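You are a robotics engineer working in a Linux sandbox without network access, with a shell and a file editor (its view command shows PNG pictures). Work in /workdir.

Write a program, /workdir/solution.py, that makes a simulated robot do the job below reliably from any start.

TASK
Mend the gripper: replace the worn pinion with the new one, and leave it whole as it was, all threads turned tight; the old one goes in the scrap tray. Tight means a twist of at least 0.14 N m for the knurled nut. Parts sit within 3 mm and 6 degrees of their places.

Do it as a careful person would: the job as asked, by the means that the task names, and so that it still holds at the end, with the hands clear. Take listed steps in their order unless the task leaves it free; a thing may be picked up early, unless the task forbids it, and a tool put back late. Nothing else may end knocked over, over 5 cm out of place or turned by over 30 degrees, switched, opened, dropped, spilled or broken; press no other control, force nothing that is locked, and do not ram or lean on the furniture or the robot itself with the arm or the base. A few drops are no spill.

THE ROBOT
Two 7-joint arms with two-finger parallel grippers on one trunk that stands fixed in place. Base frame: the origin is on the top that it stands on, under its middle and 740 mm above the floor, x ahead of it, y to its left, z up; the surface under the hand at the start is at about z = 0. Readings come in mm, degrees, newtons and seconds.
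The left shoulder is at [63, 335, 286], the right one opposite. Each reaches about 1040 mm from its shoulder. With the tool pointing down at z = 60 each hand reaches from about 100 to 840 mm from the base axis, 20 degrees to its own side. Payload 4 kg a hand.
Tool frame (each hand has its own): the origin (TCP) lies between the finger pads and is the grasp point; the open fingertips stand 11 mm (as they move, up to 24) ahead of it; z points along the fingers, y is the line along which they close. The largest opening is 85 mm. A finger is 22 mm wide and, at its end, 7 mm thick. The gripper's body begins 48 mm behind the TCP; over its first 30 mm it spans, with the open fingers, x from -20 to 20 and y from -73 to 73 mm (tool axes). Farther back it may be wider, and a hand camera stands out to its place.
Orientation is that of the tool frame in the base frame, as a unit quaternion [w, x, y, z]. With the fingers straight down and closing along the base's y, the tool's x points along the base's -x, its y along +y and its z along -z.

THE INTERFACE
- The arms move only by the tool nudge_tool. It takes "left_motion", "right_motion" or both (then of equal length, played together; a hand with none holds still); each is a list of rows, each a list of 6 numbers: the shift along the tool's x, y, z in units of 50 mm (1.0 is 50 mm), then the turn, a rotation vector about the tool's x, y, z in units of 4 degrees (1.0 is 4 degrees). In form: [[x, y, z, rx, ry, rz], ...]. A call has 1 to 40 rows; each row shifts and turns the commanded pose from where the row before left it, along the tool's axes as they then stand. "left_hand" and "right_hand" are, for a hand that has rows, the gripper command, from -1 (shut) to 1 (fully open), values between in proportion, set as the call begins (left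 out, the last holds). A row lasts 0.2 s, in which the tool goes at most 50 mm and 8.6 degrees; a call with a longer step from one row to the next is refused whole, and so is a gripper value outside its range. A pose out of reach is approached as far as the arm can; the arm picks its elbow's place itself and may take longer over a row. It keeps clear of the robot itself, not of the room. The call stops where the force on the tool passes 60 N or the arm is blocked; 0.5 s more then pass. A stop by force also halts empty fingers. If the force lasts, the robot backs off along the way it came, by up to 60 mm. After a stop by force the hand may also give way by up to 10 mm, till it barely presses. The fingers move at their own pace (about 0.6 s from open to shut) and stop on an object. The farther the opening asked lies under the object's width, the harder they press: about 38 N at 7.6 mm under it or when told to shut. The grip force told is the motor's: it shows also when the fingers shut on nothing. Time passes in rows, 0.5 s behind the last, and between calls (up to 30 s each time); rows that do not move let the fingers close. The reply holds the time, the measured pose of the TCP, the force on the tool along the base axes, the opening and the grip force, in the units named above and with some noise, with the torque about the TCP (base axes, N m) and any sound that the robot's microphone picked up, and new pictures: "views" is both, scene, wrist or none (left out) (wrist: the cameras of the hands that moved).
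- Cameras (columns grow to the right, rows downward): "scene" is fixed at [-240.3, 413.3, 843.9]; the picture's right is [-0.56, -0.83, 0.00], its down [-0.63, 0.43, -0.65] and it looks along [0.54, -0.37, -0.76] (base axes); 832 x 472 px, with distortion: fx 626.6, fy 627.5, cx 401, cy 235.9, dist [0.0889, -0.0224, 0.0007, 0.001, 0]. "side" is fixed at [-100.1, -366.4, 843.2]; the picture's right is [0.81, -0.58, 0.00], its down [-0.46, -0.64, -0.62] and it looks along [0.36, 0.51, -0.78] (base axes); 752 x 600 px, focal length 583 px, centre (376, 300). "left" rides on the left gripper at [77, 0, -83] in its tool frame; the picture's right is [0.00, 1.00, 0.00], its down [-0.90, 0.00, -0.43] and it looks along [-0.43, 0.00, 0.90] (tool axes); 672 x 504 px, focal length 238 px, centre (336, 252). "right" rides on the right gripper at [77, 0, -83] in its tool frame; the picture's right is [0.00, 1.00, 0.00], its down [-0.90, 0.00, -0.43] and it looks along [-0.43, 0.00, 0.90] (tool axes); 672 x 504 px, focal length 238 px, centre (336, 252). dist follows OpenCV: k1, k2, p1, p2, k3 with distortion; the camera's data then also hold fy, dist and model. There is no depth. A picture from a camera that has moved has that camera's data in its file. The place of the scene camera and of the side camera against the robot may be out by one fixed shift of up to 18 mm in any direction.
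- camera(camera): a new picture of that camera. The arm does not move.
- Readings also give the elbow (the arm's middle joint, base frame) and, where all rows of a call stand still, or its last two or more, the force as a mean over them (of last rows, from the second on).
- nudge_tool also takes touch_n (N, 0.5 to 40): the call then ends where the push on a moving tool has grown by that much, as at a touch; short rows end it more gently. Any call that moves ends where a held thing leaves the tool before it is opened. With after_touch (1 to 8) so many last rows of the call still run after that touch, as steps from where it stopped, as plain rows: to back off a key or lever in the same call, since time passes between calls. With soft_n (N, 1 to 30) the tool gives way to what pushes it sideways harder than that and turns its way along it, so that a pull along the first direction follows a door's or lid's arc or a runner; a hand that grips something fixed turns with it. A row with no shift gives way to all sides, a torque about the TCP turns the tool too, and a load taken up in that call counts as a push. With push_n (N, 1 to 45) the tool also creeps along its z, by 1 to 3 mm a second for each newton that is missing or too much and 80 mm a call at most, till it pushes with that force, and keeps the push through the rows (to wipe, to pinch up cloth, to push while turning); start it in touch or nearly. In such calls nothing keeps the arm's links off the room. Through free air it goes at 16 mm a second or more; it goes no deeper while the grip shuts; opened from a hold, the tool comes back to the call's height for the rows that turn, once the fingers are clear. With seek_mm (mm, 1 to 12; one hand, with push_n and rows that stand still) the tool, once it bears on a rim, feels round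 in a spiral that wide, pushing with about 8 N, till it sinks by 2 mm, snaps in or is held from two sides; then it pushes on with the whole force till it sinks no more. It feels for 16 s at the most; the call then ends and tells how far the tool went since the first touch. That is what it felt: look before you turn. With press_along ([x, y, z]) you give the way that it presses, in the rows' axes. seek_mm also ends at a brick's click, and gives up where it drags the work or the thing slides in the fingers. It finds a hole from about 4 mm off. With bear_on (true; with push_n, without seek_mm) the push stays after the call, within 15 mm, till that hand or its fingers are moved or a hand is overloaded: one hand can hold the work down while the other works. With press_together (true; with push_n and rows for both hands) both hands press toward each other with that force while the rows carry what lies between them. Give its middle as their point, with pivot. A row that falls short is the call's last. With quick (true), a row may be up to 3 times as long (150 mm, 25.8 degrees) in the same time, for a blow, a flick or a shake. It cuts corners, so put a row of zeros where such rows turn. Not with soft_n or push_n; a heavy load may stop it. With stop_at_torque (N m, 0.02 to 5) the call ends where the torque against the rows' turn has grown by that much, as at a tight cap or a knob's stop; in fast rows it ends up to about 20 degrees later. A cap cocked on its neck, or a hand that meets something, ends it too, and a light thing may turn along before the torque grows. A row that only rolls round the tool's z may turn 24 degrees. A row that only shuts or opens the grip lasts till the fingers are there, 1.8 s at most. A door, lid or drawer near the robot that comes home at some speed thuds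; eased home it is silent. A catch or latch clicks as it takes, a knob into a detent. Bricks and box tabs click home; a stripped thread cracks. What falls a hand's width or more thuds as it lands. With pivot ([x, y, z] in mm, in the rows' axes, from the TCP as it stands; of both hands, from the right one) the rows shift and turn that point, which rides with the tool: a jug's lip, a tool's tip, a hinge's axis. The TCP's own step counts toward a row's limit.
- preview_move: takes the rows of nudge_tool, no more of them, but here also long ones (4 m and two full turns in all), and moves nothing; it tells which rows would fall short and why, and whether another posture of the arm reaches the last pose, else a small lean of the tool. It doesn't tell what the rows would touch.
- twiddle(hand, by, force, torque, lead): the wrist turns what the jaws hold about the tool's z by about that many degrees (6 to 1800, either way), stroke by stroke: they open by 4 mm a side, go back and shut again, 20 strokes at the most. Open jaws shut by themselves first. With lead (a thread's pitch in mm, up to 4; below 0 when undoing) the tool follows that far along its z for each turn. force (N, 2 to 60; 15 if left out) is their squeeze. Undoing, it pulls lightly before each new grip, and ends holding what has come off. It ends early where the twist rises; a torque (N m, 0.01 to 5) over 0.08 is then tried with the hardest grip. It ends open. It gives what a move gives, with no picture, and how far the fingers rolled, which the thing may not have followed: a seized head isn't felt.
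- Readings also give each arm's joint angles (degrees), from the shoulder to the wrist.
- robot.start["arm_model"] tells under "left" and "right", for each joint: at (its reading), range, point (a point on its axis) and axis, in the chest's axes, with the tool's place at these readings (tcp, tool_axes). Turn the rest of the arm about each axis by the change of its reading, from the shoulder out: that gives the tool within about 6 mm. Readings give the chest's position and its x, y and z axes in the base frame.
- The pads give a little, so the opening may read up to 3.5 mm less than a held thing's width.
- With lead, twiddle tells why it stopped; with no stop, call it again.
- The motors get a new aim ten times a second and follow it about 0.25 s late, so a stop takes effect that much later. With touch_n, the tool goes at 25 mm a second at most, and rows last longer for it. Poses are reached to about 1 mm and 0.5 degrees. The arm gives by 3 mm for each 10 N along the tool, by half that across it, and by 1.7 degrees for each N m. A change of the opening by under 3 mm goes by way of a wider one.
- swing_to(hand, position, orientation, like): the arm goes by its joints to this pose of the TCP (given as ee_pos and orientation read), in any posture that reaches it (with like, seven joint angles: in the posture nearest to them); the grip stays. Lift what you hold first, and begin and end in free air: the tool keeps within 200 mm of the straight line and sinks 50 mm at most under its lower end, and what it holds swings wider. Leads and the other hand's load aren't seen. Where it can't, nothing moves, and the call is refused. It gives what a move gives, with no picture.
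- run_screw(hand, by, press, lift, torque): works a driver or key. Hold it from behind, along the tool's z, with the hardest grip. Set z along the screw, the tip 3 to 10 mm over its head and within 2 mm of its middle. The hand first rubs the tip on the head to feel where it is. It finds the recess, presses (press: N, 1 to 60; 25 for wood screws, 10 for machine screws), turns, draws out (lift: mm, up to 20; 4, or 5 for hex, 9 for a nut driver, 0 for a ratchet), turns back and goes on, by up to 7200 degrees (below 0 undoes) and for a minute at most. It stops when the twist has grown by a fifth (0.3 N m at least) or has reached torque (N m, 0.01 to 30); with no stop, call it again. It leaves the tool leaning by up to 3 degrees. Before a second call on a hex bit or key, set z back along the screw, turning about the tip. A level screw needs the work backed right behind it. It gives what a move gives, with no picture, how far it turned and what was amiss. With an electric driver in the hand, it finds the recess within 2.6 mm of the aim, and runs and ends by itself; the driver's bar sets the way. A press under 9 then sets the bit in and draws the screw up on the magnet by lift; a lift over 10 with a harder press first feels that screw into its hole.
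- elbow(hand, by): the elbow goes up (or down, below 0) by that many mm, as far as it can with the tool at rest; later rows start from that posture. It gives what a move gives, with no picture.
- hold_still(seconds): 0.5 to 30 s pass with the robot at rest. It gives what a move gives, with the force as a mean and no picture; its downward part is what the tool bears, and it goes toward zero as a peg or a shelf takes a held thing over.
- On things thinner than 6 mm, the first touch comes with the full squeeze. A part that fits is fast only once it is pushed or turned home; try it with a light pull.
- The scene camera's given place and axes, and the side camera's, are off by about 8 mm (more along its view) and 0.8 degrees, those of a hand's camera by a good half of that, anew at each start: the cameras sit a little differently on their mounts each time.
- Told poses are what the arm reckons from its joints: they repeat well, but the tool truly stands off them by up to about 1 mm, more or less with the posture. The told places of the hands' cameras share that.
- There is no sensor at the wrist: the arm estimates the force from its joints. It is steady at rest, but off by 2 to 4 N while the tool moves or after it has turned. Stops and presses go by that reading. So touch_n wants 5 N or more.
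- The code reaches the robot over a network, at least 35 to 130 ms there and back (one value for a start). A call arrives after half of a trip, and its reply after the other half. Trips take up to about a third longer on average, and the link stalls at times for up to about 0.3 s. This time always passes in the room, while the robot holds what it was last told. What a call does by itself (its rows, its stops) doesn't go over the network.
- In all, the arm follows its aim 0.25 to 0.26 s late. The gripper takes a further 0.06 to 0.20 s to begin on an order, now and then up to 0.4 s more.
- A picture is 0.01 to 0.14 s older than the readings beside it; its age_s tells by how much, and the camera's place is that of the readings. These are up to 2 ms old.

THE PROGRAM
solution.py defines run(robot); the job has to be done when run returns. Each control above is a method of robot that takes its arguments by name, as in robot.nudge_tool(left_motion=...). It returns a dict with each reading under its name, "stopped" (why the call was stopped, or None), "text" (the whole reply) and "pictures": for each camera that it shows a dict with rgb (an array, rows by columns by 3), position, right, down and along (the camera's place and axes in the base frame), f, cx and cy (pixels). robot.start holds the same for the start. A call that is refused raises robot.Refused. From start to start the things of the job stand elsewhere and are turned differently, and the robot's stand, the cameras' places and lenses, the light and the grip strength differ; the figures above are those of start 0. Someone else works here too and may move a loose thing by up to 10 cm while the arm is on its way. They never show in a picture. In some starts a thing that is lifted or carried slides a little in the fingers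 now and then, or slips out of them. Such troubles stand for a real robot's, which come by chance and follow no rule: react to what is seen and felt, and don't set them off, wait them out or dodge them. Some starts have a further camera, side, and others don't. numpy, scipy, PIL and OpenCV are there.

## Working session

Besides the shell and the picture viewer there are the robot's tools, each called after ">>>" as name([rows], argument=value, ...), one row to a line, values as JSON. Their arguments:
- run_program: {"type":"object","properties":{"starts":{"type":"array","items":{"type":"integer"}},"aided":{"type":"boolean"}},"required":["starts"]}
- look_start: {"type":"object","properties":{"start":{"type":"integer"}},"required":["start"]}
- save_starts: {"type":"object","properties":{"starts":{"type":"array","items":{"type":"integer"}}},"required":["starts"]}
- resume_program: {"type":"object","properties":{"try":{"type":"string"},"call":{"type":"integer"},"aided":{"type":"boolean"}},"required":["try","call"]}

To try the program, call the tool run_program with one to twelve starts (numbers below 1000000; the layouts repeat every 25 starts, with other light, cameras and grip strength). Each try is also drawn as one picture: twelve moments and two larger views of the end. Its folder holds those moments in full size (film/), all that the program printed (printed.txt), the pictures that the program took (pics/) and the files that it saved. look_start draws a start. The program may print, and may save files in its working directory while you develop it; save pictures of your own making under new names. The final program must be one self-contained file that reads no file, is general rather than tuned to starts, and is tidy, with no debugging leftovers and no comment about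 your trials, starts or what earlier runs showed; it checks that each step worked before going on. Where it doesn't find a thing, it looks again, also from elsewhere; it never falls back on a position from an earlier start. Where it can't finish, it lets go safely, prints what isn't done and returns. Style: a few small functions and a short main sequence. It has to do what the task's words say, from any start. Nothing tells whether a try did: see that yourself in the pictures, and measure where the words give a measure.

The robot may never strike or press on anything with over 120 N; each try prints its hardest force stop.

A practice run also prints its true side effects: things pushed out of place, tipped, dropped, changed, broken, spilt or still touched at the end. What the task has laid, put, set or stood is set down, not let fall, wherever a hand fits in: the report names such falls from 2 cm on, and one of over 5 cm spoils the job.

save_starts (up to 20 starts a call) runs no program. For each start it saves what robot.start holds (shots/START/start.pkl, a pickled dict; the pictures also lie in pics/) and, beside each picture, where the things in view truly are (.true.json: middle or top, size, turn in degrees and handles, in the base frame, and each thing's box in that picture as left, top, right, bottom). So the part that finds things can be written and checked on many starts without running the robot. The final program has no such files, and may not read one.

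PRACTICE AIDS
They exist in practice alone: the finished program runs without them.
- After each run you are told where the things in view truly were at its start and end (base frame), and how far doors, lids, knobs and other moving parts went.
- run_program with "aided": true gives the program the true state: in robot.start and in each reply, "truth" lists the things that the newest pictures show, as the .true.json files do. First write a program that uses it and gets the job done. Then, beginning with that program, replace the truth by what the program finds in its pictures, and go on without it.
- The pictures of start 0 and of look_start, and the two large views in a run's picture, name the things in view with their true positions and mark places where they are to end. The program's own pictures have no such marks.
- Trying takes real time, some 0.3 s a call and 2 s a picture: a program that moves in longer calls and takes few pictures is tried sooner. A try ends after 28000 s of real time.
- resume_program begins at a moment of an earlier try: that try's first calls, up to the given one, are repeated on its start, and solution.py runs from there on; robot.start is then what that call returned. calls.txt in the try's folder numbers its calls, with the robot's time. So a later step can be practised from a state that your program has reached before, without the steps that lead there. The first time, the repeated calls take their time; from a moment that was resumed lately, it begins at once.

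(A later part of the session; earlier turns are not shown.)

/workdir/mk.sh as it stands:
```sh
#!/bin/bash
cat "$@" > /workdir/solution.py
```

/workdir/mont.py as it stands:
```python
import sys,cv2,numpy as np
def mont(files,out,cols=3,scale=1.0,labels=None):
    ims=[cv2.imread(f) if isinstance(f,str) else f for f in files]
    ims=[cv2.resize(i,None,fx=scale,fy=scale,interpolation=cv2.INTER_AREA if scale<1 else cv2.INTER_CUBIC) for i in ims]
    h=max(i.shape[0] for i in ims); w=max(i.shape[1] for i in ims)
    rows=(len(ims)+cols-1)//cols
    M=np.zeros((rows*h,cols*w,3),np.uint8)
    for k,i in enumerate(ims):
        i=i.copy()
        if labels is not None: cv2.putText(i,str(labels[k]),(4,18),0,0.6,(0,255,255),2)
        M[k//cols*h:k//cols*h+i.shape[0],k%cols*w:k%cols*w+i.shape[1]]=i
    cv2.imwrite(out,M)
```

```bash
cd /workdir; cat runs/004_start0/calls.txt; grep -v -e ^left -e ^chest runs/004_start0/printed.txt | cut -c1-300; python3 -c "
from mont import *
import glob
f=sorted(glob.glob('runs/004_start0/pics/*right.png'))
print(f)
mont([cv2.imread(x)[::-1,::-1][130:] for x in f[1:4]],'v/a.png',1,1.6)
mont(f[4:],'v/b.png',3,1.0)
"
```

```text
1 1.3 s nudge_tool
2 3.1 s nudge_tool
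3 4.1 s nudge_tool
4 5.4 s nudge_tool
5 7.4 s nudge_tool
6 9.2 s nudge_tool
7 10.8 s nudge_tool
8 11.9 s nudge_tool
9 12.7 s nudge_tool
10 48.7 s twiddle
11 48.8 s camera
12 117.0 s twiddle
13 117.2 s camera
go [340  20 330] | t 1.3 [340.2, 20.0, 330.1] [-0.001, -0.086, 0.996, -0.001] F [0.4, 0.2, -0.5] M [-0.04, 0.12, 0.03] gap 85.2 0.1 J [42.6, 19.8, -12.6, 78.6, 4.3, 82.2, 134.8] None
go [380  30 290] | t 3.1 [379.6, 29.6, 290.4] [0.34, -0.082, 0.936, 0.03] F [-1.7, -1.7, -1.6] M [0.17, -0.42, -0.07] gap 85.2 0.1 J [68.3, 11.5, -0.7, 111.4, 49.9, 46.1, 88.7] None
go [420  30 290] | t 4.1 [420.2, 30.0, 289.5] [0.34, -0.083, 0.936, 0.031] F [-1.4, -1.4, -0.9] M [-0.02, -0.27, 0.03] gap 85.2 0.1 J [63.4, 13.5, 0.5, 108.7, 49.0, 42.3, 94.3] None
go [430 -50 290] | t 5.4 [429.8, -49.9, 290.0] [0.341, -0.082, 0.936, 0.031] F [-1.9, -2.9, -1.1] M [0.44, -0.26, 0.22] gap 85.2 0.0 J [56.8, 5.5, 2.5, 118.9, 50.2, 35.4, 98.8] None
go [400 130 290] | t 7.4 [400.7, 130.1, 289.7] [0.341, -0.082, 0.936, 0.029] F [-2.1, -1.4, -0.4] M [0.03, -0.38, 0.08] gap 85.2 0.0 J [69.8, 24.0, -1.8, 93.2, 47.0, 51.9, 92.0] None
go [330 130 250] | t 9.2 [329.9, 130.0, 250.2] [0.087, -0.083, 0.993, 0.005] F [0.0, 0.3, -0.7] M [0.05, 0.16, -0.08] gap 85.2 0.0 J [55.6, 29.8, -14.2, 79.2, 17.0, 67.5, 115.9] None
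go [244. 107. 130.] | t 10.8 [244.6, 106.8, 129.0] [0.002, -0.353, 0.936, 0.002] F [1.3, -2.0, -0.9] M [0.27, 0.27, 0.1] gap 40.0 0.1 J [51.5, 35.7, -23.9, 95.7, 17.5, 52.1, 139.1] None
go [244. 107.  95.] | t 11.9 [244.1, 107.0, 95.1] [-0.001, -0.349, 0.937, -0.001] F [-0.1, -1.4, -0.9] M [0.35, 0.01, -0.2] gap 39.6 0.2 J [52.4, 39.0, -22.8, 97.2, 19.2, 47.9, 137.2] None
go [244. 107.  90.] | t 12.7 [243.8, 107.1, 90.0] [-0.001, -0.349, 0.937, -0.001] F [0.1, -1.6, -1.5] M [0.32, 0.09, -0.09] gap 40.0 0.0 J [52.5, 39.4, -22.6, 97.5, 19.5, 47.1, 136.8] None
clock: 48.7
right_ee_pos: [243.5, 106.5, 92.6]
right_orientation: [-0.004, -0.352, 0.936, 0.0]
right_force: [-0.2, -0.7, -0.5]
right_mean force: [-0.27, -0.69, -0.47]
right_moment: [0.1, -0.04, -0.04]
right_finger_gap: 32.0
right_finger_force: 0.0
right_joint angles: [43.5, 43.1, -37.7, 96.9, 31.8, 51.5, 127.0]
right_elbow: [271.0, -138.9, 596.2]
fingers rolled: -360.0
strokes: 3
clock: 117.0
right_ee_pos: [243.6, 107.3, 94.7]
right_orientation: [0.0, 0.713, -0.701, 0.004]
right_force: [0.0, -2.9, 0.1]
right_mean force: [-0.05, -2.85, 0.17]
right_moment: [0.52, 0.03, -0.11]
right_finger_gap: 32.0
right_finger_force: 0.1
right_joint angles: [33.8, 52.5, -59.7, 96.3, 50.9, 62.8, 161.4]
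right_elbow: [340.1, -153.0, 546.0]
fingers rolled: -770.0
strokes: 5
[{'name': 'gripper housing', 'centre': [216.0, 82.0, 34.0], 'size': [170.0, 110.0, 67.0], 'yaw': -49.0, 'tilt': 0, 'foot_top_z': [0.0, 67.0]}, {'name': 'finger rack', 'centre': [217.0, 71.0, 52.0], 'size': [72.0, 29.0, 52.0], 'yaw': -49.0, 'tilt': 0, 'foot_top_z': [26.0, 78.0]}, {'name': 'finger rac
['runs/004_start0/pics/000_right.png', 'runs/004_start0/pics/003_right.png', 'runs/004_start0/pics/004_right.png', 'runs/004_start0/pics/006_right.png', 'runs/004_start0/pics/008_right.png', 'runs/004_start0/pics/010_right.png', 'runs/004_start0/pics/011_right.png', 'runs/004_start0/pics/014_right.png', 'runs/004_start0/pics/017_right.png']
```

View /workdir/v/a.png

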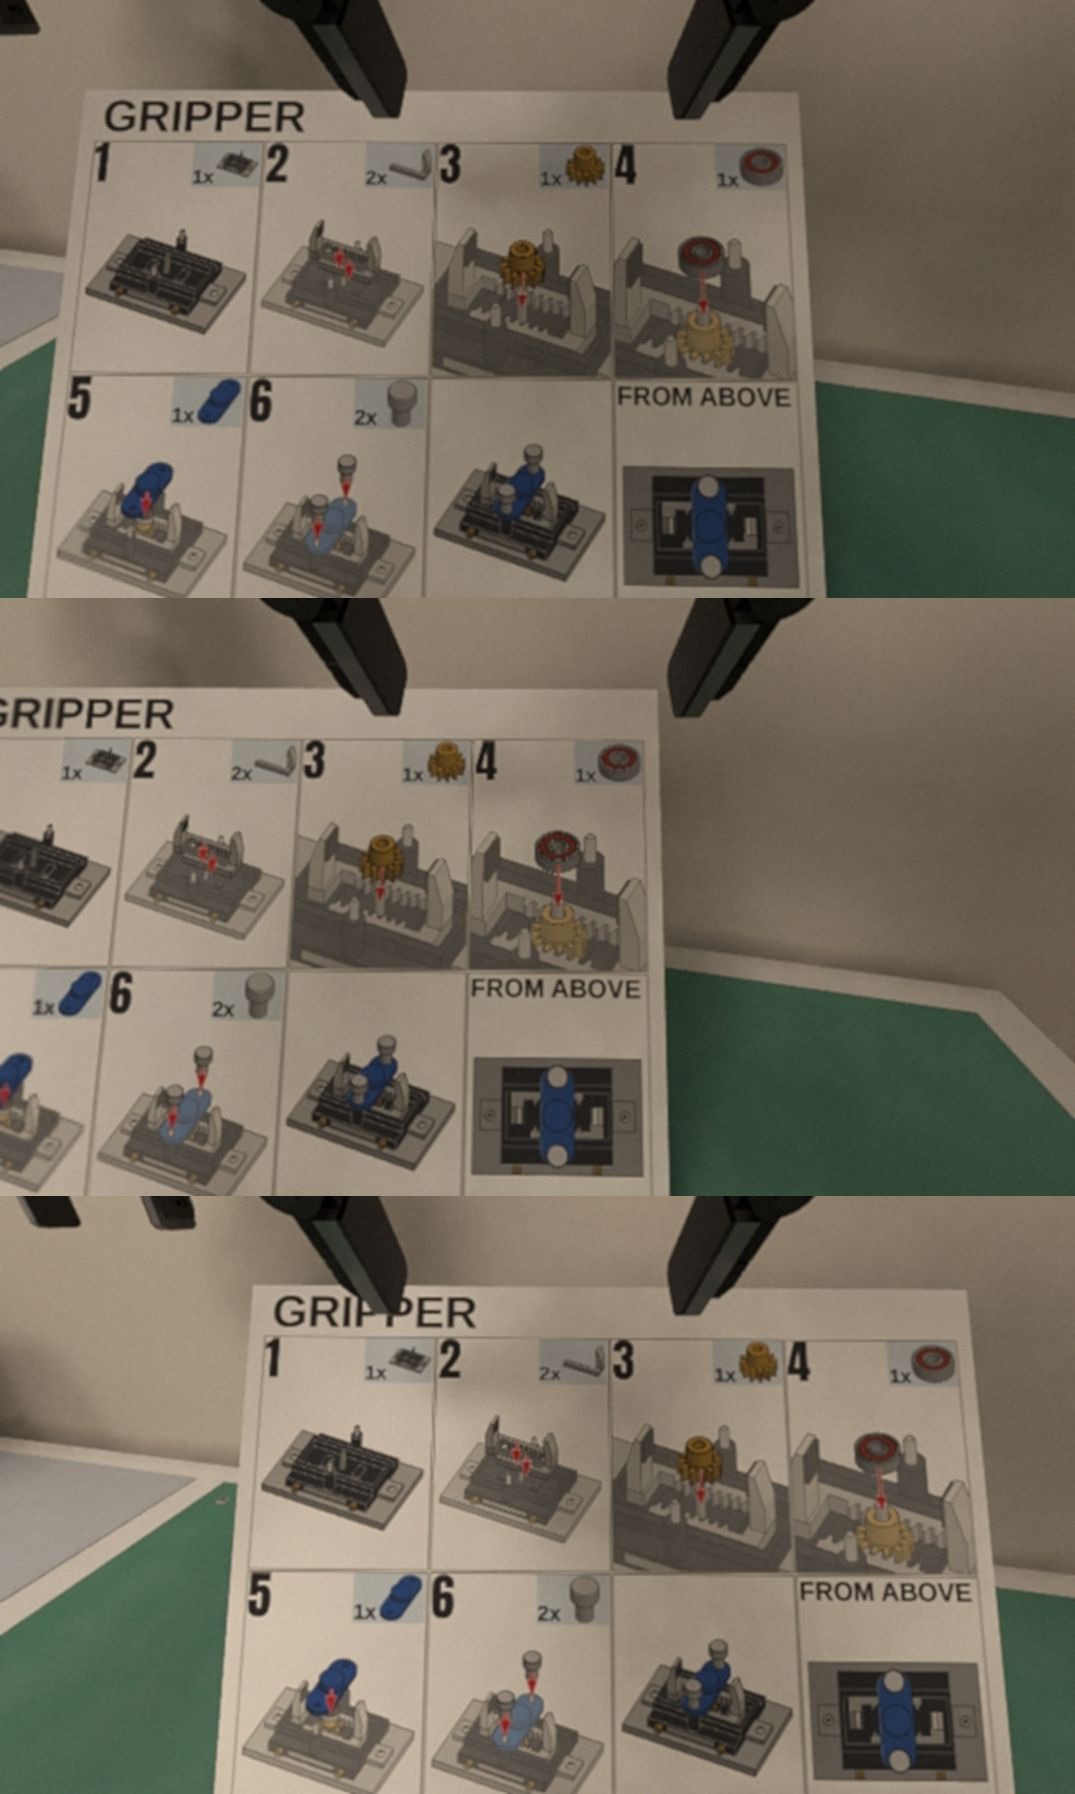

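View /workdir/v/b.png

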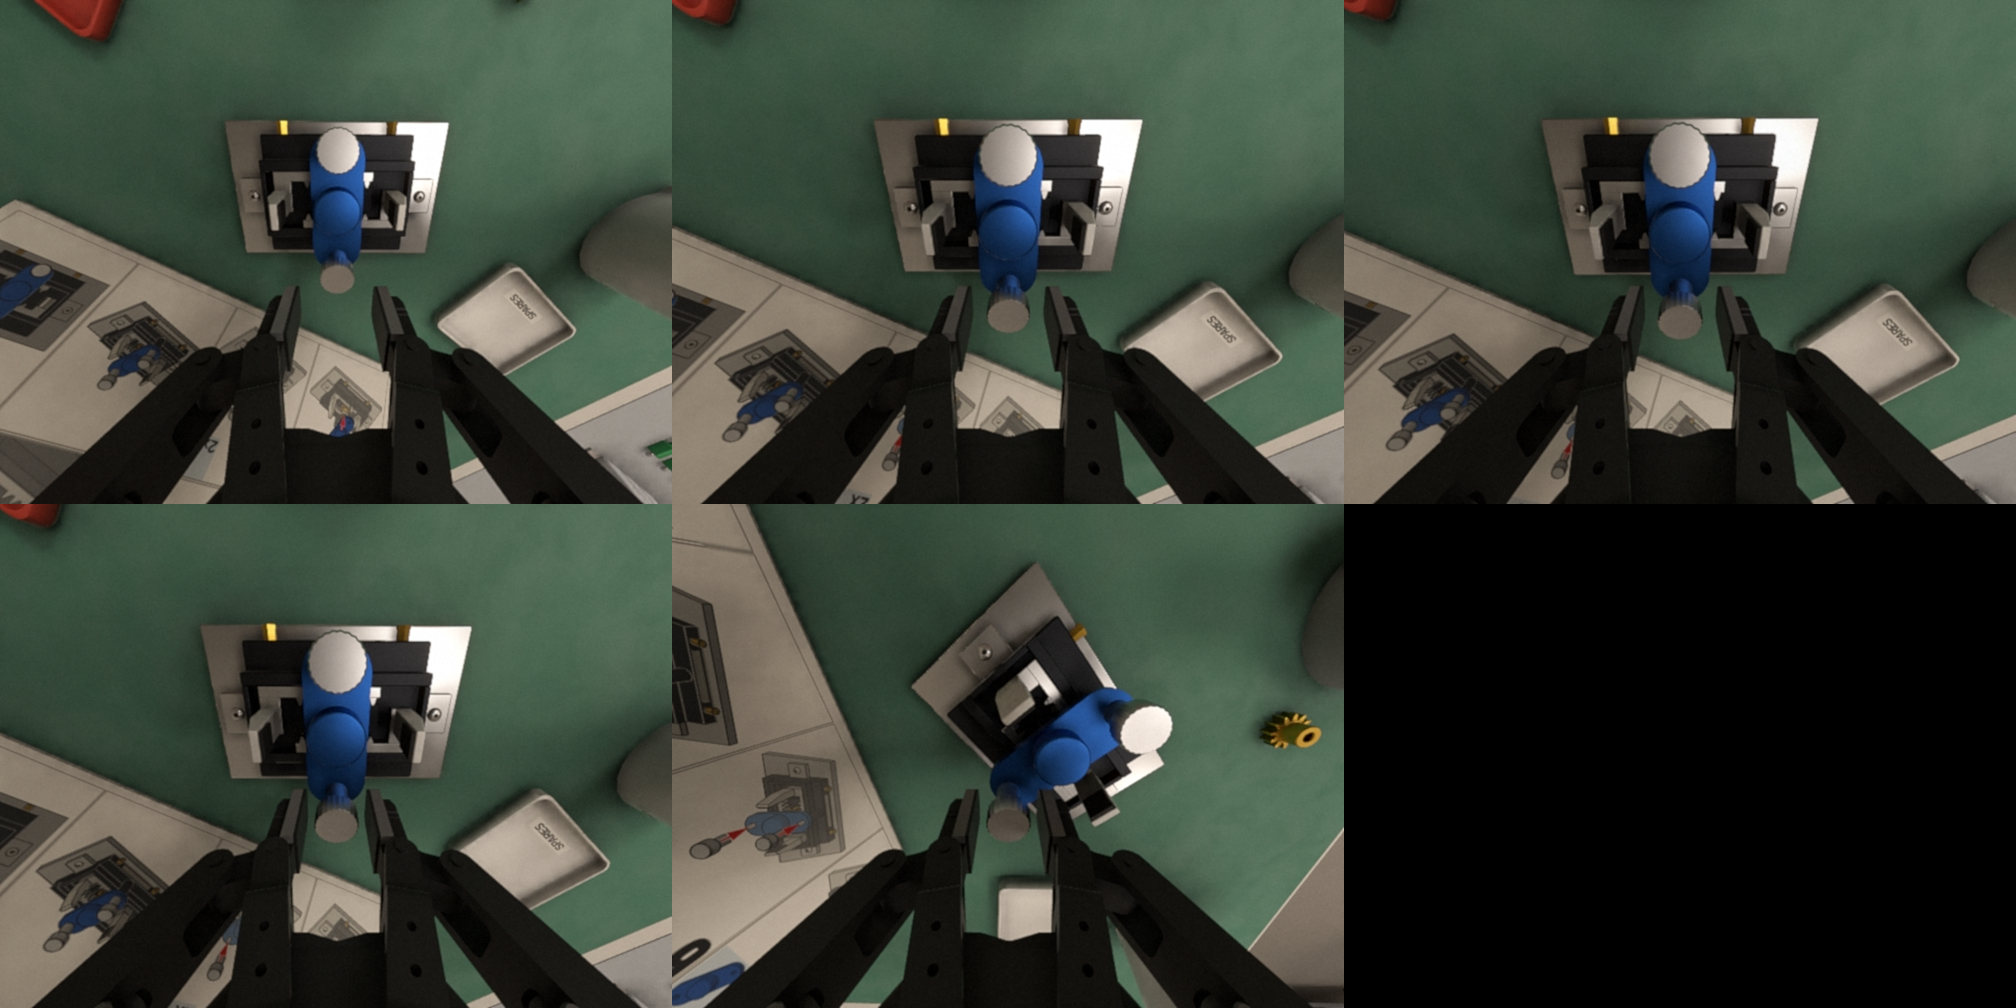

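```bash
cd /workdir; cat > base.py <<'E'
import numpy as np, cv2, pickle, time
from scipy.spatial.transform import Rotation as Rot

def quat_R(q): return Rot.from_quat([q[1],q[2],q[3],q[0]]).as_matrix()
def R_quat(R):
    x,y,z,w=Rot.from_matrix(R).as_quat(); return [float(w),float(x),float(y),float(z)]
def Rz(a): return Rot.from_euler('z',a,degrees=True).as_matrix()
def Ry(a): return Rot.from_euler('y',a,degrees=True).as_matrix()
def Rx(a): return Rot.from_euler('x',a,degrees=True).as_matrix()
DOWN=np.diag([-1.,1,-1])
def down(yaw=0,pitch=0): return Rz(yaw)@Ry(-pitch)@DOWN
def yaw_of(R): return np.degrees(np.arctan2(-R[0,1],R[1,1]))
T0=time.time()
def rows_to(p0,R0,p1,R1,step=30,turn=7.5):
    p0=np.array(p0,float);p1=np.array(p1,float)
    rv=Rot.from_matrix(R0.T@R1).as_rotvec()
    n=max(1,int(np.ceil(np.linalg.norm(p1-p0)/step)),int(np.ceil(np.degrees(np.linalg.norm(rv))/turn)))
    out=[]
    for i in range(n):
        R=R0@Rot.from_rotvec(rv*i/n).as_matrix()
        out.append([float(v) for v in np.r_[R.T@(p1-p0)/n/50,np.degrees(rv)/n/4]])
    return out
Z=[0.]*6
class Arm:
    def __init__(s,robot,side):
        s.robot=robot;s.side=side;s.r=robot.start;s.sync()
    def sync(s): s.cp=s.p;s.cR=s.R
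    @property
    def p(s): return np.array(s.r[s.side+'_ee_pos'])
    @property
    def R(s): return quat_R(s.r[s.side+'_orientation'])
    def call(s,rows,gap=None,**kw):
        a={s.side+'_motion':rows}
        if gap is not None: a[s.side+'_hand']=float(gap/42.5-1)
        s.r=s.robot.nudge_tool(**a,**kw)
        for r in rows:
            s.cp=s.cp+s.cR@np.array(r[:3])*50
            s.cR=s.cR@Rot.from_rotvec(np.array(r[3:])*4,degrees=True).as_matrix()
        if s.r['stopped'] or 'push_n' in kw or 'soft_n' in kw: s.sync()
        return s.r
    def go(s,p,R=None,gap=None,step=30,turn=7.5,rest=0,**kw):
        R=s.cR if R is None else R
        rows=rows_to(s.cp,s.cR,p,R,step,turn)+[Z]*rest
        while len(rows)>40:
            s.call(rows[:40],gap); rows=rows[40:]
        r=s.call(rows,gap,**kw)
        s.log('go',np.round(p,1))
        return r
    def grip(s,gap,**kw):
        s.call([Z],gap,**kw); s.log('grip',gap)
    def log(s,*a):
        r=s.r;k=s.side
        print(*a,'| t',r['clock'],'real',round(time.time()-T0),r[k+'_ee_pos'],'yaw %.1f'%yaw_of(s.R),'z',np.round(s.R[:2,2]*57.3,1),'F',r[k+'_force'],'M',r[k+'_moment'],'gap',r[k+'_finger_gap'],r[k+'_finger_force'],'J',r[k+'_joint angles'],r['stopped'],extra(r))
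def extra(r):
    return [l for l in r['text'].split('\n') if not l.startswith(('left_','right_','chest','clock'))]
def thing(r,name):
    return [t for t in r['truth'] if t['name']==name and 'centre' in t]
def show(r,*names):
    for t in r['truth']:
        if 'centre' in t and (not names or t['name'] in names): print('    ',t['name'],t['centre'],t['size'],t['yaw'],t['tilt'])
E
cat > e3.py <<'E'
def run(robot):
    a=Arm(robot,'right')
    for i in range(5):
        a.r=robot.twiddle(hand='right',by=-1800,lead=-1.0); a.sync(); a.log('tw')
        print({k:v for k,v in a.r.items() if k not in('text','truth','pictures')})
        if a.r['right_finger_gap']<26: break
    r=robot.camera(camera='right'); show(r,'knurled nut')
    a.go(a.cp+[0,0,25],views='wrist'); show(a.r,'knurled nut')
E
./mk.sh base.py e3.py
```

```text
(no output)
```

>>> resume_program(try="004_start0", call=13, aided=true)

```text
start 0: the program ran to its end; ended at 219 s after 4 calls; force stops 0; side effects: gr nut1 is still touched; picture: runs/005_start0/film.png
truly, at the start (base frame, mm): gripper housing middle [216.0, 82.0, 34.0], turned -49.0 degrees; finger rack middle [217.0, 71.0, 52.0], turned -49.0 degrees; finger rack middle [214.0, 94.0, 52.0], turned 131.0 degrees; pinion middle [31.0, 81.0, 11.0], turned 100.0 degrees; bearing bridge middle [216.0, 82.0, 61.0], turned -49.0 degrees; knurled nut middle [188.0, 58.0, 73.0], turned -49.0 degrees; knurled nut middle [244.0, 107.0, 73.0], turned -49.0 degrees; worn pinion middle [216.0, 82.0, 37.0], turned -49.0 degrees; scrap tray top [200.0, -170.0, 4.0], turned 90.0 degrees; leaflet middle [466.0, 99.0, 133.0], turned -80.0 degrees; scrap tray middle [200.0, -170.0, 8.0], turned -90.0 degrees; spares dish middle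 [200.0, 320.0, 8.0], turned -90.0 degrees
truly, at the end (base frame, mm): gripper housing middle [216.0, 82.0, 34.0], turned -49.0 degrees; finger rack middle [217.0, 71.0, 52.0], turned -49.0 degrees; finger rack middle [214.0, 94.0, 52.0], turned 131.0 degrees; pinion middle [31.0, 81.0, 11.0], turned 100.0 degrees; bearing bridge middle [216.0, 82.0, 61.0], turned -49.0 degrees; knurled nut middle [188.0, 58.0, 73.0], turned -49.0 degrees; knurled nut middle [244.0, 107.0, 110.0], turned -2.0 degrees; worn pinion middle [216.0, 82.0, 37.0], turned -49.0 degrees; scrap tray top [200.0, -170.0, 4.0], turned 90.0 degrees; leaflet middle [466.0, 99.0, 133.0], turned -80.0 degrees; spares dish middle [200.0, 320.0, 8.0], turned -90.0 degrees; scrap tray middle [200.0, -170.0, 8.0], turned -90.0 degrees
t_orientation': [0.0, 0.0, 1.0, 0.0], 'left_force': [0.8, -0.2, 0.3], 'left_mean force': [0.43, -0.49, 0.33], 'left_moment': [-0.1, 0.35, -0.01], 'left_finger_gap': 85.2, 'left_finger_force': 0.1, 'left_joint angles': [30.9, 29.8, 69.4, 84.9, -27.9, 84.4, -141.5], 'left_elbow': [249.0, 227.9, 648.1], 'right_ee_pos': [243.6, 107.0, 97.3], 'right_orientation': [-0.001, 0.713, -0.702, -0.004], 'right_force': [-1.7, -2.4, -0.8], 'right_mean force': [-1.8, -2.32, -0.9], 'right_moment': [0.17, 0.05, -0.3], 'right_finger_gap': 32.0, 'right_finger_force': 0.1, 'right_joint angles': [31.9, 53.6, -62.6, 96.9, 52.6, 63.5, 160.3], 'right_elbow': [348.9, -160.0, 540.0], 'chest position': [0.1, -0.1, 285.8], 'chest axes': [[1.0, 0.0, 0.0], [0.0, 1.0, 0.0], [0.0, 0.0, 1.0]], 'fingers rolled': -720.0, 'strokes': 5}
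tw | t 217.8 real 426 [243.8, 106.1, 103.9] yaw 90.6 z [-0.3  0.2] F [-1.5, -2.4, -1.9] M [0.28, -0.14, -0.15] gap 21.6 37.5 J [31.6, 53.4, -63.5, 96.3, 52.1, 64.8, 160.4] it has come off its thread and is still held ['fingers rolled: -360.0', 'strokes: 3', 'stopped: it has come off its thread and is still held']
{'stopped': 'it has come off its thread and is still held', 'clock': 217.8, 'left_ee_pos': [496.7, 418.5, 305.3], 'left_orientation': [0.0, 0.0, 1.0, 0.0], 'left_force': [0.6, 0.1, -1.3], 'left_moment': [-0.08, 0.26, -0.01], 'left_finger_gap': 85.2, 'left_finger_force': 0.1, 'left_joint angles': [30.9, 29.8, 69.4, 84.9, -27.9, 84.4, -141.5], 'left_elbow': [249.0, 227.9, 648.1], 'right_ee_pos': [243.8, 106.1, 103.9], 'right_orientation': [0.001, 0.711, -0.703, -0.003], 'right_force': [-1.5, -2.4, -1.9], 'right_moment': [0.28, -0.14, -0.15], 'right_finger_gap': 21.6, 'right_finger_force': 37.5, 'right_joint angles': [31.6, 53.4, -63.5, 96.3, 52.1, 64.8, 160.4], 'right_elbow': [349.1, -162.0, 541.1], 'chest position': [0.1, -0.1, 285.8], 'chest axes': [[1.0, 0.0, 0.0], [0.0, 1.0, 0.0], [0.0, 0.0, 1.0]], 'fingers rolled': -360.0, 'strokes': 3}
     knurled nut [188.0, 58.0, 73.0] [22.0, 22.0, 30.0] -49.0 0
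     knurled nut [244.0, 107.0, 84.0] [22.0, 22.0, 30.0] -2.0 0
go [243.8 106.1 128.9] | t 218.8 real 431 [244.3, 106.4, 128.9] yaw 90.6 z [-0.3  0.2] F [-0.1, -1.8, -2.6] M [0.28, -0.01, -0.19] gap 21.6 37.4 J [30.9, 51.5, -65.3, 94.7, 49.8, 67.6, 162.1] None ["right joints allow a turn about the tool's z of: [360.0, -20.0]"]
     knurled nut [188.0, 58.0, 73.0] [22.0, 22.0, 30.0] -49.0 0
     knurled nut [244.0, 107.0, 110.0] [22.0, 22.0, 30.0] -2.0 0
```

```bash
cd /workdir; cat runs/005_start0/calls.txt; grep -e ^tw -e ^go runs/005_start0/printed.txt | cut -c1-400; ls -la --time-style=full-iso runs/005_start0 runs/005_start0/pics runs/004_start0/pics
```

```text
1 1.3 s nudge_tool
2 3.1 s nudge_tool
3 4.1 s nudge_tool
4 5.4 s nudge_tool
5 7.4 s nudge_tool
6 9.2 s nudge_tool
7 10.8 s nudge_tool
8 11.9 s nudge_tool
9 12.7 s nudge_tool
10 48.7 s twiddle
11 48.8 s camera
12 117.0 s twiddle
13 117.2 s camera
14 184.4 s twiddle
15 217.8 s twiddle
16 217.9 s camera
17 218.8 s nudge_tool
tw | t 184.4 real 361 [243.6, 107.0, 97.3] yaw 90.9 z [-0.2  0.4] F [-1.7, -2.4, -0.8] M [0.17, 0.05, -0.3] gap 32.0 0.1 J [31.9, 53.6, -62.6, 96.9, 52.6, 63.5, 160.3] None ['fingers rolled: -720.0', 'strokes: 5']
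tw | t 217.8 real 426 [243.8, 106.1, 103.9] yaw 90.6 z [-0.3  0.2] F [-1.5, -2.4, -1.9] M [0.28, -0.14, -0.15] gap 21.6 37.5 J [31.6, 53.4, -63.5, 96.3, 52.1, 64.8, 160.4] it has come off its thread and is still held ['fingers rolled: -360.0', 'strokes: 3', 'stopped: it has come off its thread and is still held']
go [243.8 106.1 128.9] | t 218.8 real 431 [244.3, 106.4, 128.9] yaw 90.6 z [-0.3  0.2] F [-0.1, -1.8, -2.6] M [0.28, -0.01, -0.19] gap 21.6 37.4 J [30.9, 51.5, -65.3, 94.7, 49.8, 67.6, 162.1] None ["right joints allow a turn about the tool's z of: [360.0, -20.0]"]
runs/004_start0/pics:
total 5316
drwxr-xr-x 2 agent agent   4096 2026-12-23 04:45:23.755653400 +0000 .
drwxr-xr-x 4 agent agent   4096 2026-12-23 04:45:38.459654959 +0000 ..
-rw-r--r-- 1 agent agent    191 1970-01-01 00:00:00.000000000 +0000 000_left.json
-rw-r--r-- 1 agent agent 363767 1970-01-01 00:00:00.000000000 +0000 000_left.png
-rw-r--r-- 1 agent agent    191 1970-01-01 00:00:00.000000000 +0000 000_right.json
-rw-r--r-- 1 agent agent 449008 1970-01-01 00:00:00.000000000 +0000 000_right.png
-rw-r--r-- 1 agent agent    271 1970-01-01 00:00:00.000000000 +0000 000_scene.json
-rw-r--r-- 1 agent agent 452892 1970-01-01 00:00:00.000000000 +0000 000_scene.png
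-rw-r--r-- 1 agent agent    197 1970-01-01 00:00:00.000000000 +0000 000_side.json
-rw-r--r-- 1 agent agent 636319 1970-01-01 00:00:00.000000000 +0000 000_side.png
-rw-r--r-- 1 agent agent    191 1970-01-01 00:00:00.000000000 +0000 003_right.json
-rw-r--r-- 1 agent agent 436783 1970-01-01 00:00:00.000000000 +0000 003_right.png
-rw-r--r-- 1 agent agent    194 1970-01-01 00:00:00.000000000 +0000 004_right.json
-rw-r--r-- 1 agent agent 435127 1970-01-01 00:00:00.000000000 +0000 004_right.png
-rw-r--r-- 1 agent agent    195 1970-01-01 00:00:00.000000000 +0000 006_right.json
-rw-r--r-- 1 agent agent 444031 1970-01-01 00:00:00.000000000 +0000 006_right.png
-rw-r--r-- 1 agent agent    194 1970-01-01 00:00:00.000000000 +0000 008_right.json
-rw-r--r-- 1 agent agent 432436 1970-01-01 00:00:00.000000000 +0000 008_right.png
-rw-r--r-- 1 agent agent    193 1970-01-01 00:00:00.000000000 +0000 010_right.json
-rw-r--r-- 1 agent agent 427048 1970-01-01 00:00:00.000000000 +0000 010_right.png
-rw-r--r-- 1 agent agent    195 1970-01-01 00:00:00.000000000 +0000 011_right.json
-rw-r--r-- 1 agent agent 424614 1970-01-01 00:00:00.000000000 +0000 011_right.png
-rw-r--r-- 1 agent agent    193 1970-01-01 00:00:00.000000000 +0000 014_right.json
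-rw-r--r-- 1 agent agent 425785 1970-01-01 00:00:00.000000000 +0000 014_right.png
-rw-r--r-- 1 agent agent    195 1970-01-01 00:00:00.000000000 +0000 017_right.json
-rw-r--r-- 1 agent agent 436347 1970-01-01 00:00:00.000000000 +0000 017_right.png

runs/005_start0:
total 1064
drwxr-xr-x 4 agent agent    4096 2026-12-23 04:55:08.291654959 +0000 .
drwxr-xr-x 5 agent agent    4096 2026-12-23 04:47:21.131654959 +0000 ..
-rw-r--r-- 1 agent agent     324 1970-01-01 00:00:00.000000000 +0000 calls.txt
drwxr-xr-x 2 agent agent    4096 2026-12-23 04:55:08.263654959 +0000 film
-rw-r--r-- 1 agent agent 1057448 1970-01-01 00:00:00.000000000 +0000 film.png
drwxr-xr-x 2 agent agent    4096 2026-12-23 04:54:35.400844952 +0000 pics
-rw-r--r-- 1 agent agent    2790 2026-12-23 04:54:35.427654959 +0000 printed.txt
-rw-r--r-- 1 agent agent    3204 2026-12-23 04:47:21.143372892 +0000 solution.py

runs/005_start0/pics:
total 1324
drwxr-xr-x 2 agent agent   4096 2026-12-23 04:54:35.400844952 +0000 .
drwxr-xr-x 4 agent agent   4096 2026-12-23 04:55:08.291654959 +0000 ..
-rw-r--r-- 1 agent agent    196 1970-01-01 00:00:00.000000000 +0000 018_right.json
-rw-r--r-- 1 agent agent 436001 1970-01-01 00:00:00.000000000 +0000 018_right.png
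-rw-r--r-- 1 agent agent    197 1970-01-01 00:00:00.000000000 +0000 023_right.json
-rw-r--r-- 1 agent agent 443604 1970-01-01 00:00:00.000000000 +0000 023_right.png
-rw-r--r-- 1 agent agent    197 1970-01-01 00:00:00.000000000 +0000 024_right.json
-rw-r--r-- 1 agent agent 450467 1970-01-01 00:00:00.000000000 +0000 024_right.png
```

View /workdir/runs/005_start0/film.png

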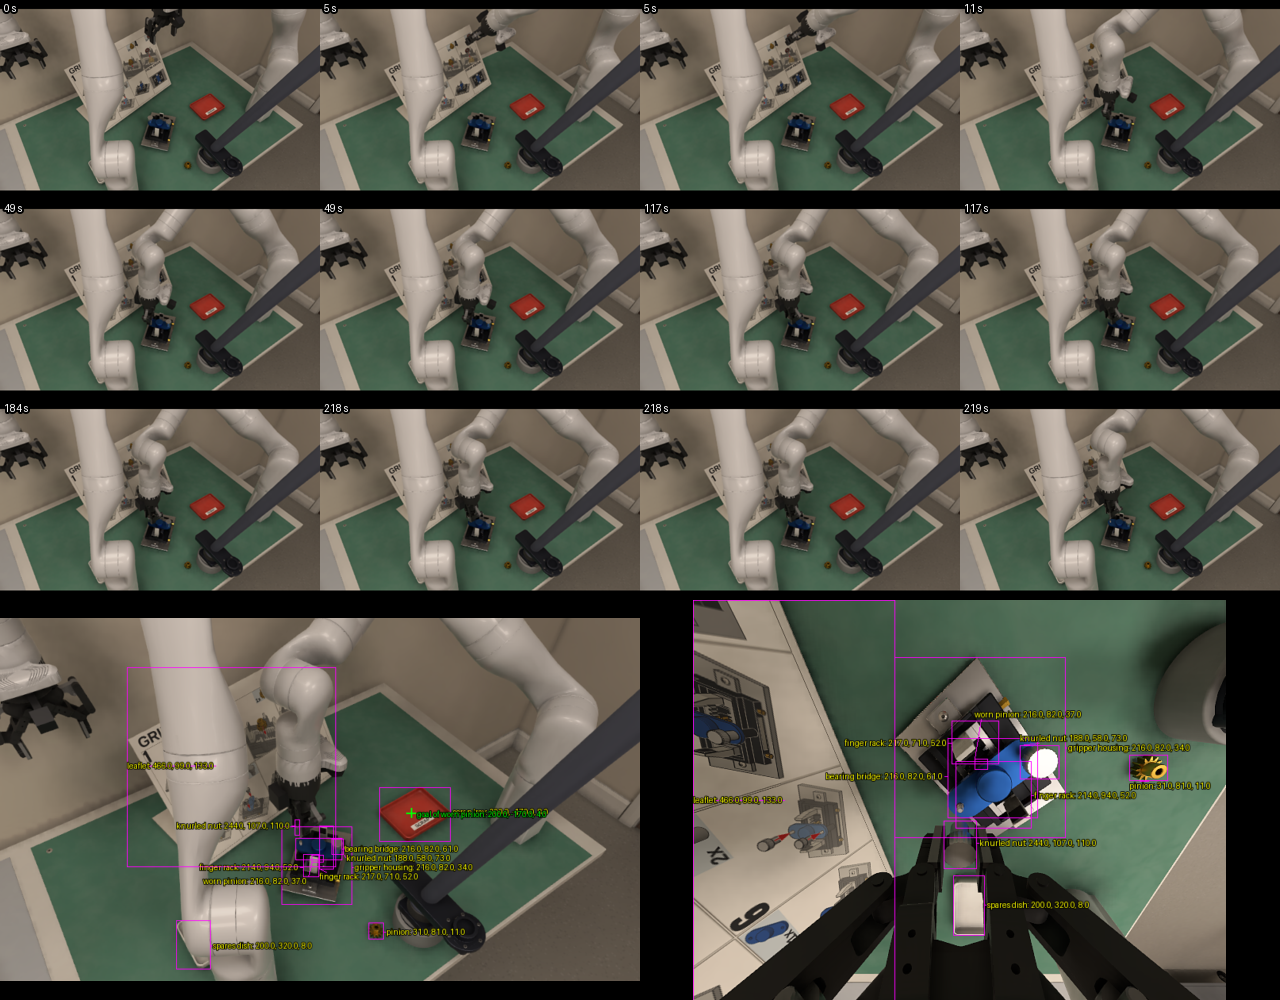

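```bash
cd /workdir; cat >> base.py <<'E'
def roll(a,deg,dz=0,per=24,gap=None,rest=0,**kw):
    """deg: CCW from above; dz: up"""
    n=int(np.ceil(abs(deg)/per))
    rows=[[0,0,-dz/n/50,0,0,-deg/n/4]]*n+[Z]*rest
    a.call(rows,gap,**kw); a.log('roll',deg,dz)
E
cat > e4.py <<'E'
def unscrew(a,N,y0=-240,span=288):
    z=96
    tot=0
    for k in range(12):
        a.grip(17)
        try:
            roll(a,span,span/360)
        except a.robot.Refused as e:
            print('refused',e); roll(a,span)
            a.go(a.cp+[0,0,span/360])
        tot+=span
        if k>=5:
            z0=a.p[2]
            a.go(a.cp+[0,0,2.5],rest=1)
            if a.p[2]-z0>1.8: print('free',tot); return
            a.go(a.cp-[0,0,2.5])
        a.grip(30)
        roll(a,-span)
def put(a,xy,z,gap,R):
    a.go([*a.cp[:2],150])
    a.go([*xy,150],R,views='wrist'); show(a.r,'knurled nut','bearing bridge','worn pinion')
    a.go([*xy,z+8])
    a.go([*xy,z-6],step=2,touch_n=5)
    a.grip(gap)
    a.go([*xy,110],views='wrist'); show(a.r)
def run(robot):
    a=Arm(robot,'right')
    H=np.array([216,82,0.])
    u=Rz(41)@[1,0,0]
    a.go([300,60,300],down(0))
    for N,spot in ((H+37*u,(300,-60)),(H-37*u,(250,-60))):
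        a.go(N+[0,0,150],down(-120),gap=34)
        roll(a,-120)
        a.go(N+[0,0,96],rest=2,views='wrist')
        unscrew(a,N)
        put(a,spot,38,40,down(0))
        a.go([*a.cp[:2],150])
    a.go(H+[0,0,130],down(41),gap=46,views='wrist')
    a.go(H+[0,0,77],step=10,touch_n=8,views='wrist')
    a.grip(28)
    a.go(H+[0,0,105],step=4,views='wrist'); show(a.r)
    put(a,(160,-70),25,50,down(0))
    a.go([*a.cp[:2],150])
    a.go(H+[0,0,150],down(41),gap=85,views='wrist'); show(a.r)
    a.go(H+[0,0,110],down(41),views='wrist')
    a.go(H+[0,0,110]+60*u,down(41),views='wrist')
    a.go(H+[0,0,110],down(-49),views='wrist')
E
./mk.sh base.py e4.py
```

```text
(no output)
```

>>> run_program(starts=[0], aided=true)

```text
start 0: the program ran to its end; ended at 240 s after 106 calls; force stops 0; side effects: none; picture: runs/006_start0/film.png
truly, at the start (base frame, mm): gripper housing middle [216.0, 82.0, 34.0], turned -49.0 degrees; finger rack middle [217.0, 71.0, 52.0], turned -49.0 degrees; finger rack middle [214.0, 94.0, 52.0], turned 131.0 degrees; pinion middle [31.0, 81.0, 11.0], turned 100.0 degrees; bearing bridge middle [216.0, 82.0, 61.0], turned -49.0 degrees; knurled nut middle [188.0, 58.0, 73.0], turned -49.0 degrees; knurled nut middle [244.0, 107.0, 73.0], turned -49.0 degrees; worn pinion middle [216.0, 82.0, 37.0], turned -49.0 degrees; scrap tray top [200.0, -170.0, 4.0], turned 90.0 degrees; leaflet middle [466.0, 99.0, 133.0], turned -80.0 degrees; scrap tray middle [200.0, -170.0, 8.0], turned -90.0 degrees; spares dish middle [200.0, 320.0, 8.0], turned -90.0 degrees
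truly, at the end (base frame, mm): gripper housing middle [216.0, 82.0, 34.0], turned -49.0 degrees; finger rack middle [213.0, 75.0, 52.0], turned -49.0 degrees; finger rack middle [218.0, 91.0, 52.0], turned 131.0 degrees; pinion middle [31.0, 81.0, 11.0], turned 100.0 degrees; bearing bridge middle [216.0, 82.0, 61.0], turned -49.0 degrees; knurled nut middle [250.0, -60.0, 15.0], turned 42.0 degrees; knurled nut middle [300.0, -61.0, 15.0], turned 45.0 degrees; worn pinion middle [216.0, 83.0, 37.0], turned -76.0 degrees; scrap tray top [201.0, -174.0, 4.0], turned 91.0 degrees; leaflet middle [466.0, 99.0, 133.0], turned -80.0 degrees; spares dish middle [200.0, 320.0, 8.0], turned -90.0 degrees; scrap tray middle [201.0, -174.0, 8.0], turned -89.0 degrees
1.0, 11.0] [28.0, 28.0, 22.0] 100.0 0
     bearing bridge [216.0, 82.0, 61.0] [34.0, 94.0, 18.0] -49.0 0
     knurled nut [250.0, -60.0, 15.0] [22.0, 22.0, 30.0] 42.0 0
     knurled nut [300.0, -61.0, 15.0] [22.0, 22.0, 30.0] 45.0 0
     worn pinion [216.0, 83.0, 37.0] [28.0, 28.0, 22.0] -76.0 0
     scrap tray [201.0, -174.0, 8.0] [130.0, 100.0, 16.0] -89.0 0
     leaflet [466.0, 99.0, 133.0] [420.0, 193.0, 265.0] -80.0 0
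     spares dish [200.0, 320.0, 8.0] [130.0, 100.0, 16.0] -90.0 0
go [160. -70. 150.] | t 233.0 real 398 [159.3, -69.8, 149.9] yaw -0.2 z [0.2 0.1] F [0.8, 0.4, 1.1] M [-0.14, 0.19, -0.11] gap 50.3 0.0 J [12.4, 30.5, -77.1, 128.1, 39.5, 51.6, 65.2] None ["right joints allow a turn about the tool's z of: [290.0, -160.0]"]
go [216.  82. 150.] | t 234.9 real 400 [215.4, 81.9, 149.9] yaw 41.2 z [-0.1 -0.1] F [-1.4, -2.9, 1.2] M [0.24, -0.16, -0.17] gap 85.2 0.1 J [28.3, 51.4, -74.2, 99.5, 52.2, 71.9, 105.3] None ["right joints allow a turn about the tool's z of: [360.0, -80.0]"]
     gripper housing [216.0, 82.0, 34.0] [170.0, 110.0, 67.0] -49.0 0
     finger rack [213.0, 75.0, 52.0] [72.0, 29.0, 52.0] -49.0 0
     finger rack [218.0, 91.0, 52.0] [72.0, 29.0, 52.0] 131.0 0
     pinion [31.0, 81.0, 11.0] [28.0, 28.0, 22.0] 100.0 0
     bearing bridge [216.0, 82.0, 61.0] [34.0, 94.0, 18.0] -49.0 0
     knurled nut [250.0, -60.0, 15.0] [22.0, 22.0, 30.0] 42.0 0
     knurled nut [300.0, -61.0, 15.0] [22.0, 22.0, 30.0] 45.0 0
     worn pinion [216.0, 83.0, 37.0] [28.0, 28.0, 22.0] -76.0 0
     leaflet [466.0, 99.0, 133.0] [420.0, 193.0, 265.0] -80.0 0
     spares dish [200.0, 320.0, 8.0] [130.0, 100.0, 16.0] -90.0 0
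     scrap tray [201.0, -174.0, 8.0] [130.0, 100.0, 16.0] -89.0 0
go [216.  82. 110.] | t 235.9 real 403 [215.3, 82.4, 109.7] yaw 41.1 z [ 0.2 -0.2] F [-0.7, -1.3, 1.1] M [0.16, -0.07, 0.0] gap 85.2 0.1 J [29.8, 54.2, -70.5, 102.4, 56.2, 67.2, 102.3] None ["right joints allow a turn about the tool's z of: [360.0, -80.0]"]
go [261.3 121.4 110. ] | t 236.9 real 404 [260.3, 121.8, 109.6] yaw 41.1 z [-0.1 -0.1] F [-1.3, -2.2, 0.1] M [0.18, -0.23, -0.06] gap 85.2 0.1 J [30.5, 58.6, -69.8, 91.3, 57.0, 72.2, 110.5] None ["right joints allow a turn about the tool's z of: [360.0, -70.0]"]
go [216.  82. 110.] | t 240.2 real 407 [215.1, 82.6, 109.5] yaw -48.9 z [ 0.  -0.3] F [0.7, 1.7, 0.8] M [-0.25, 0.35, -0.05] gap 85.2 0.0 J [37.4, 43.0, -51.1, 102.5, 40.5, 55.1, 25.3] None ["right joints allow a turn about the tool's z of: [280.0, -170.0]"]
```

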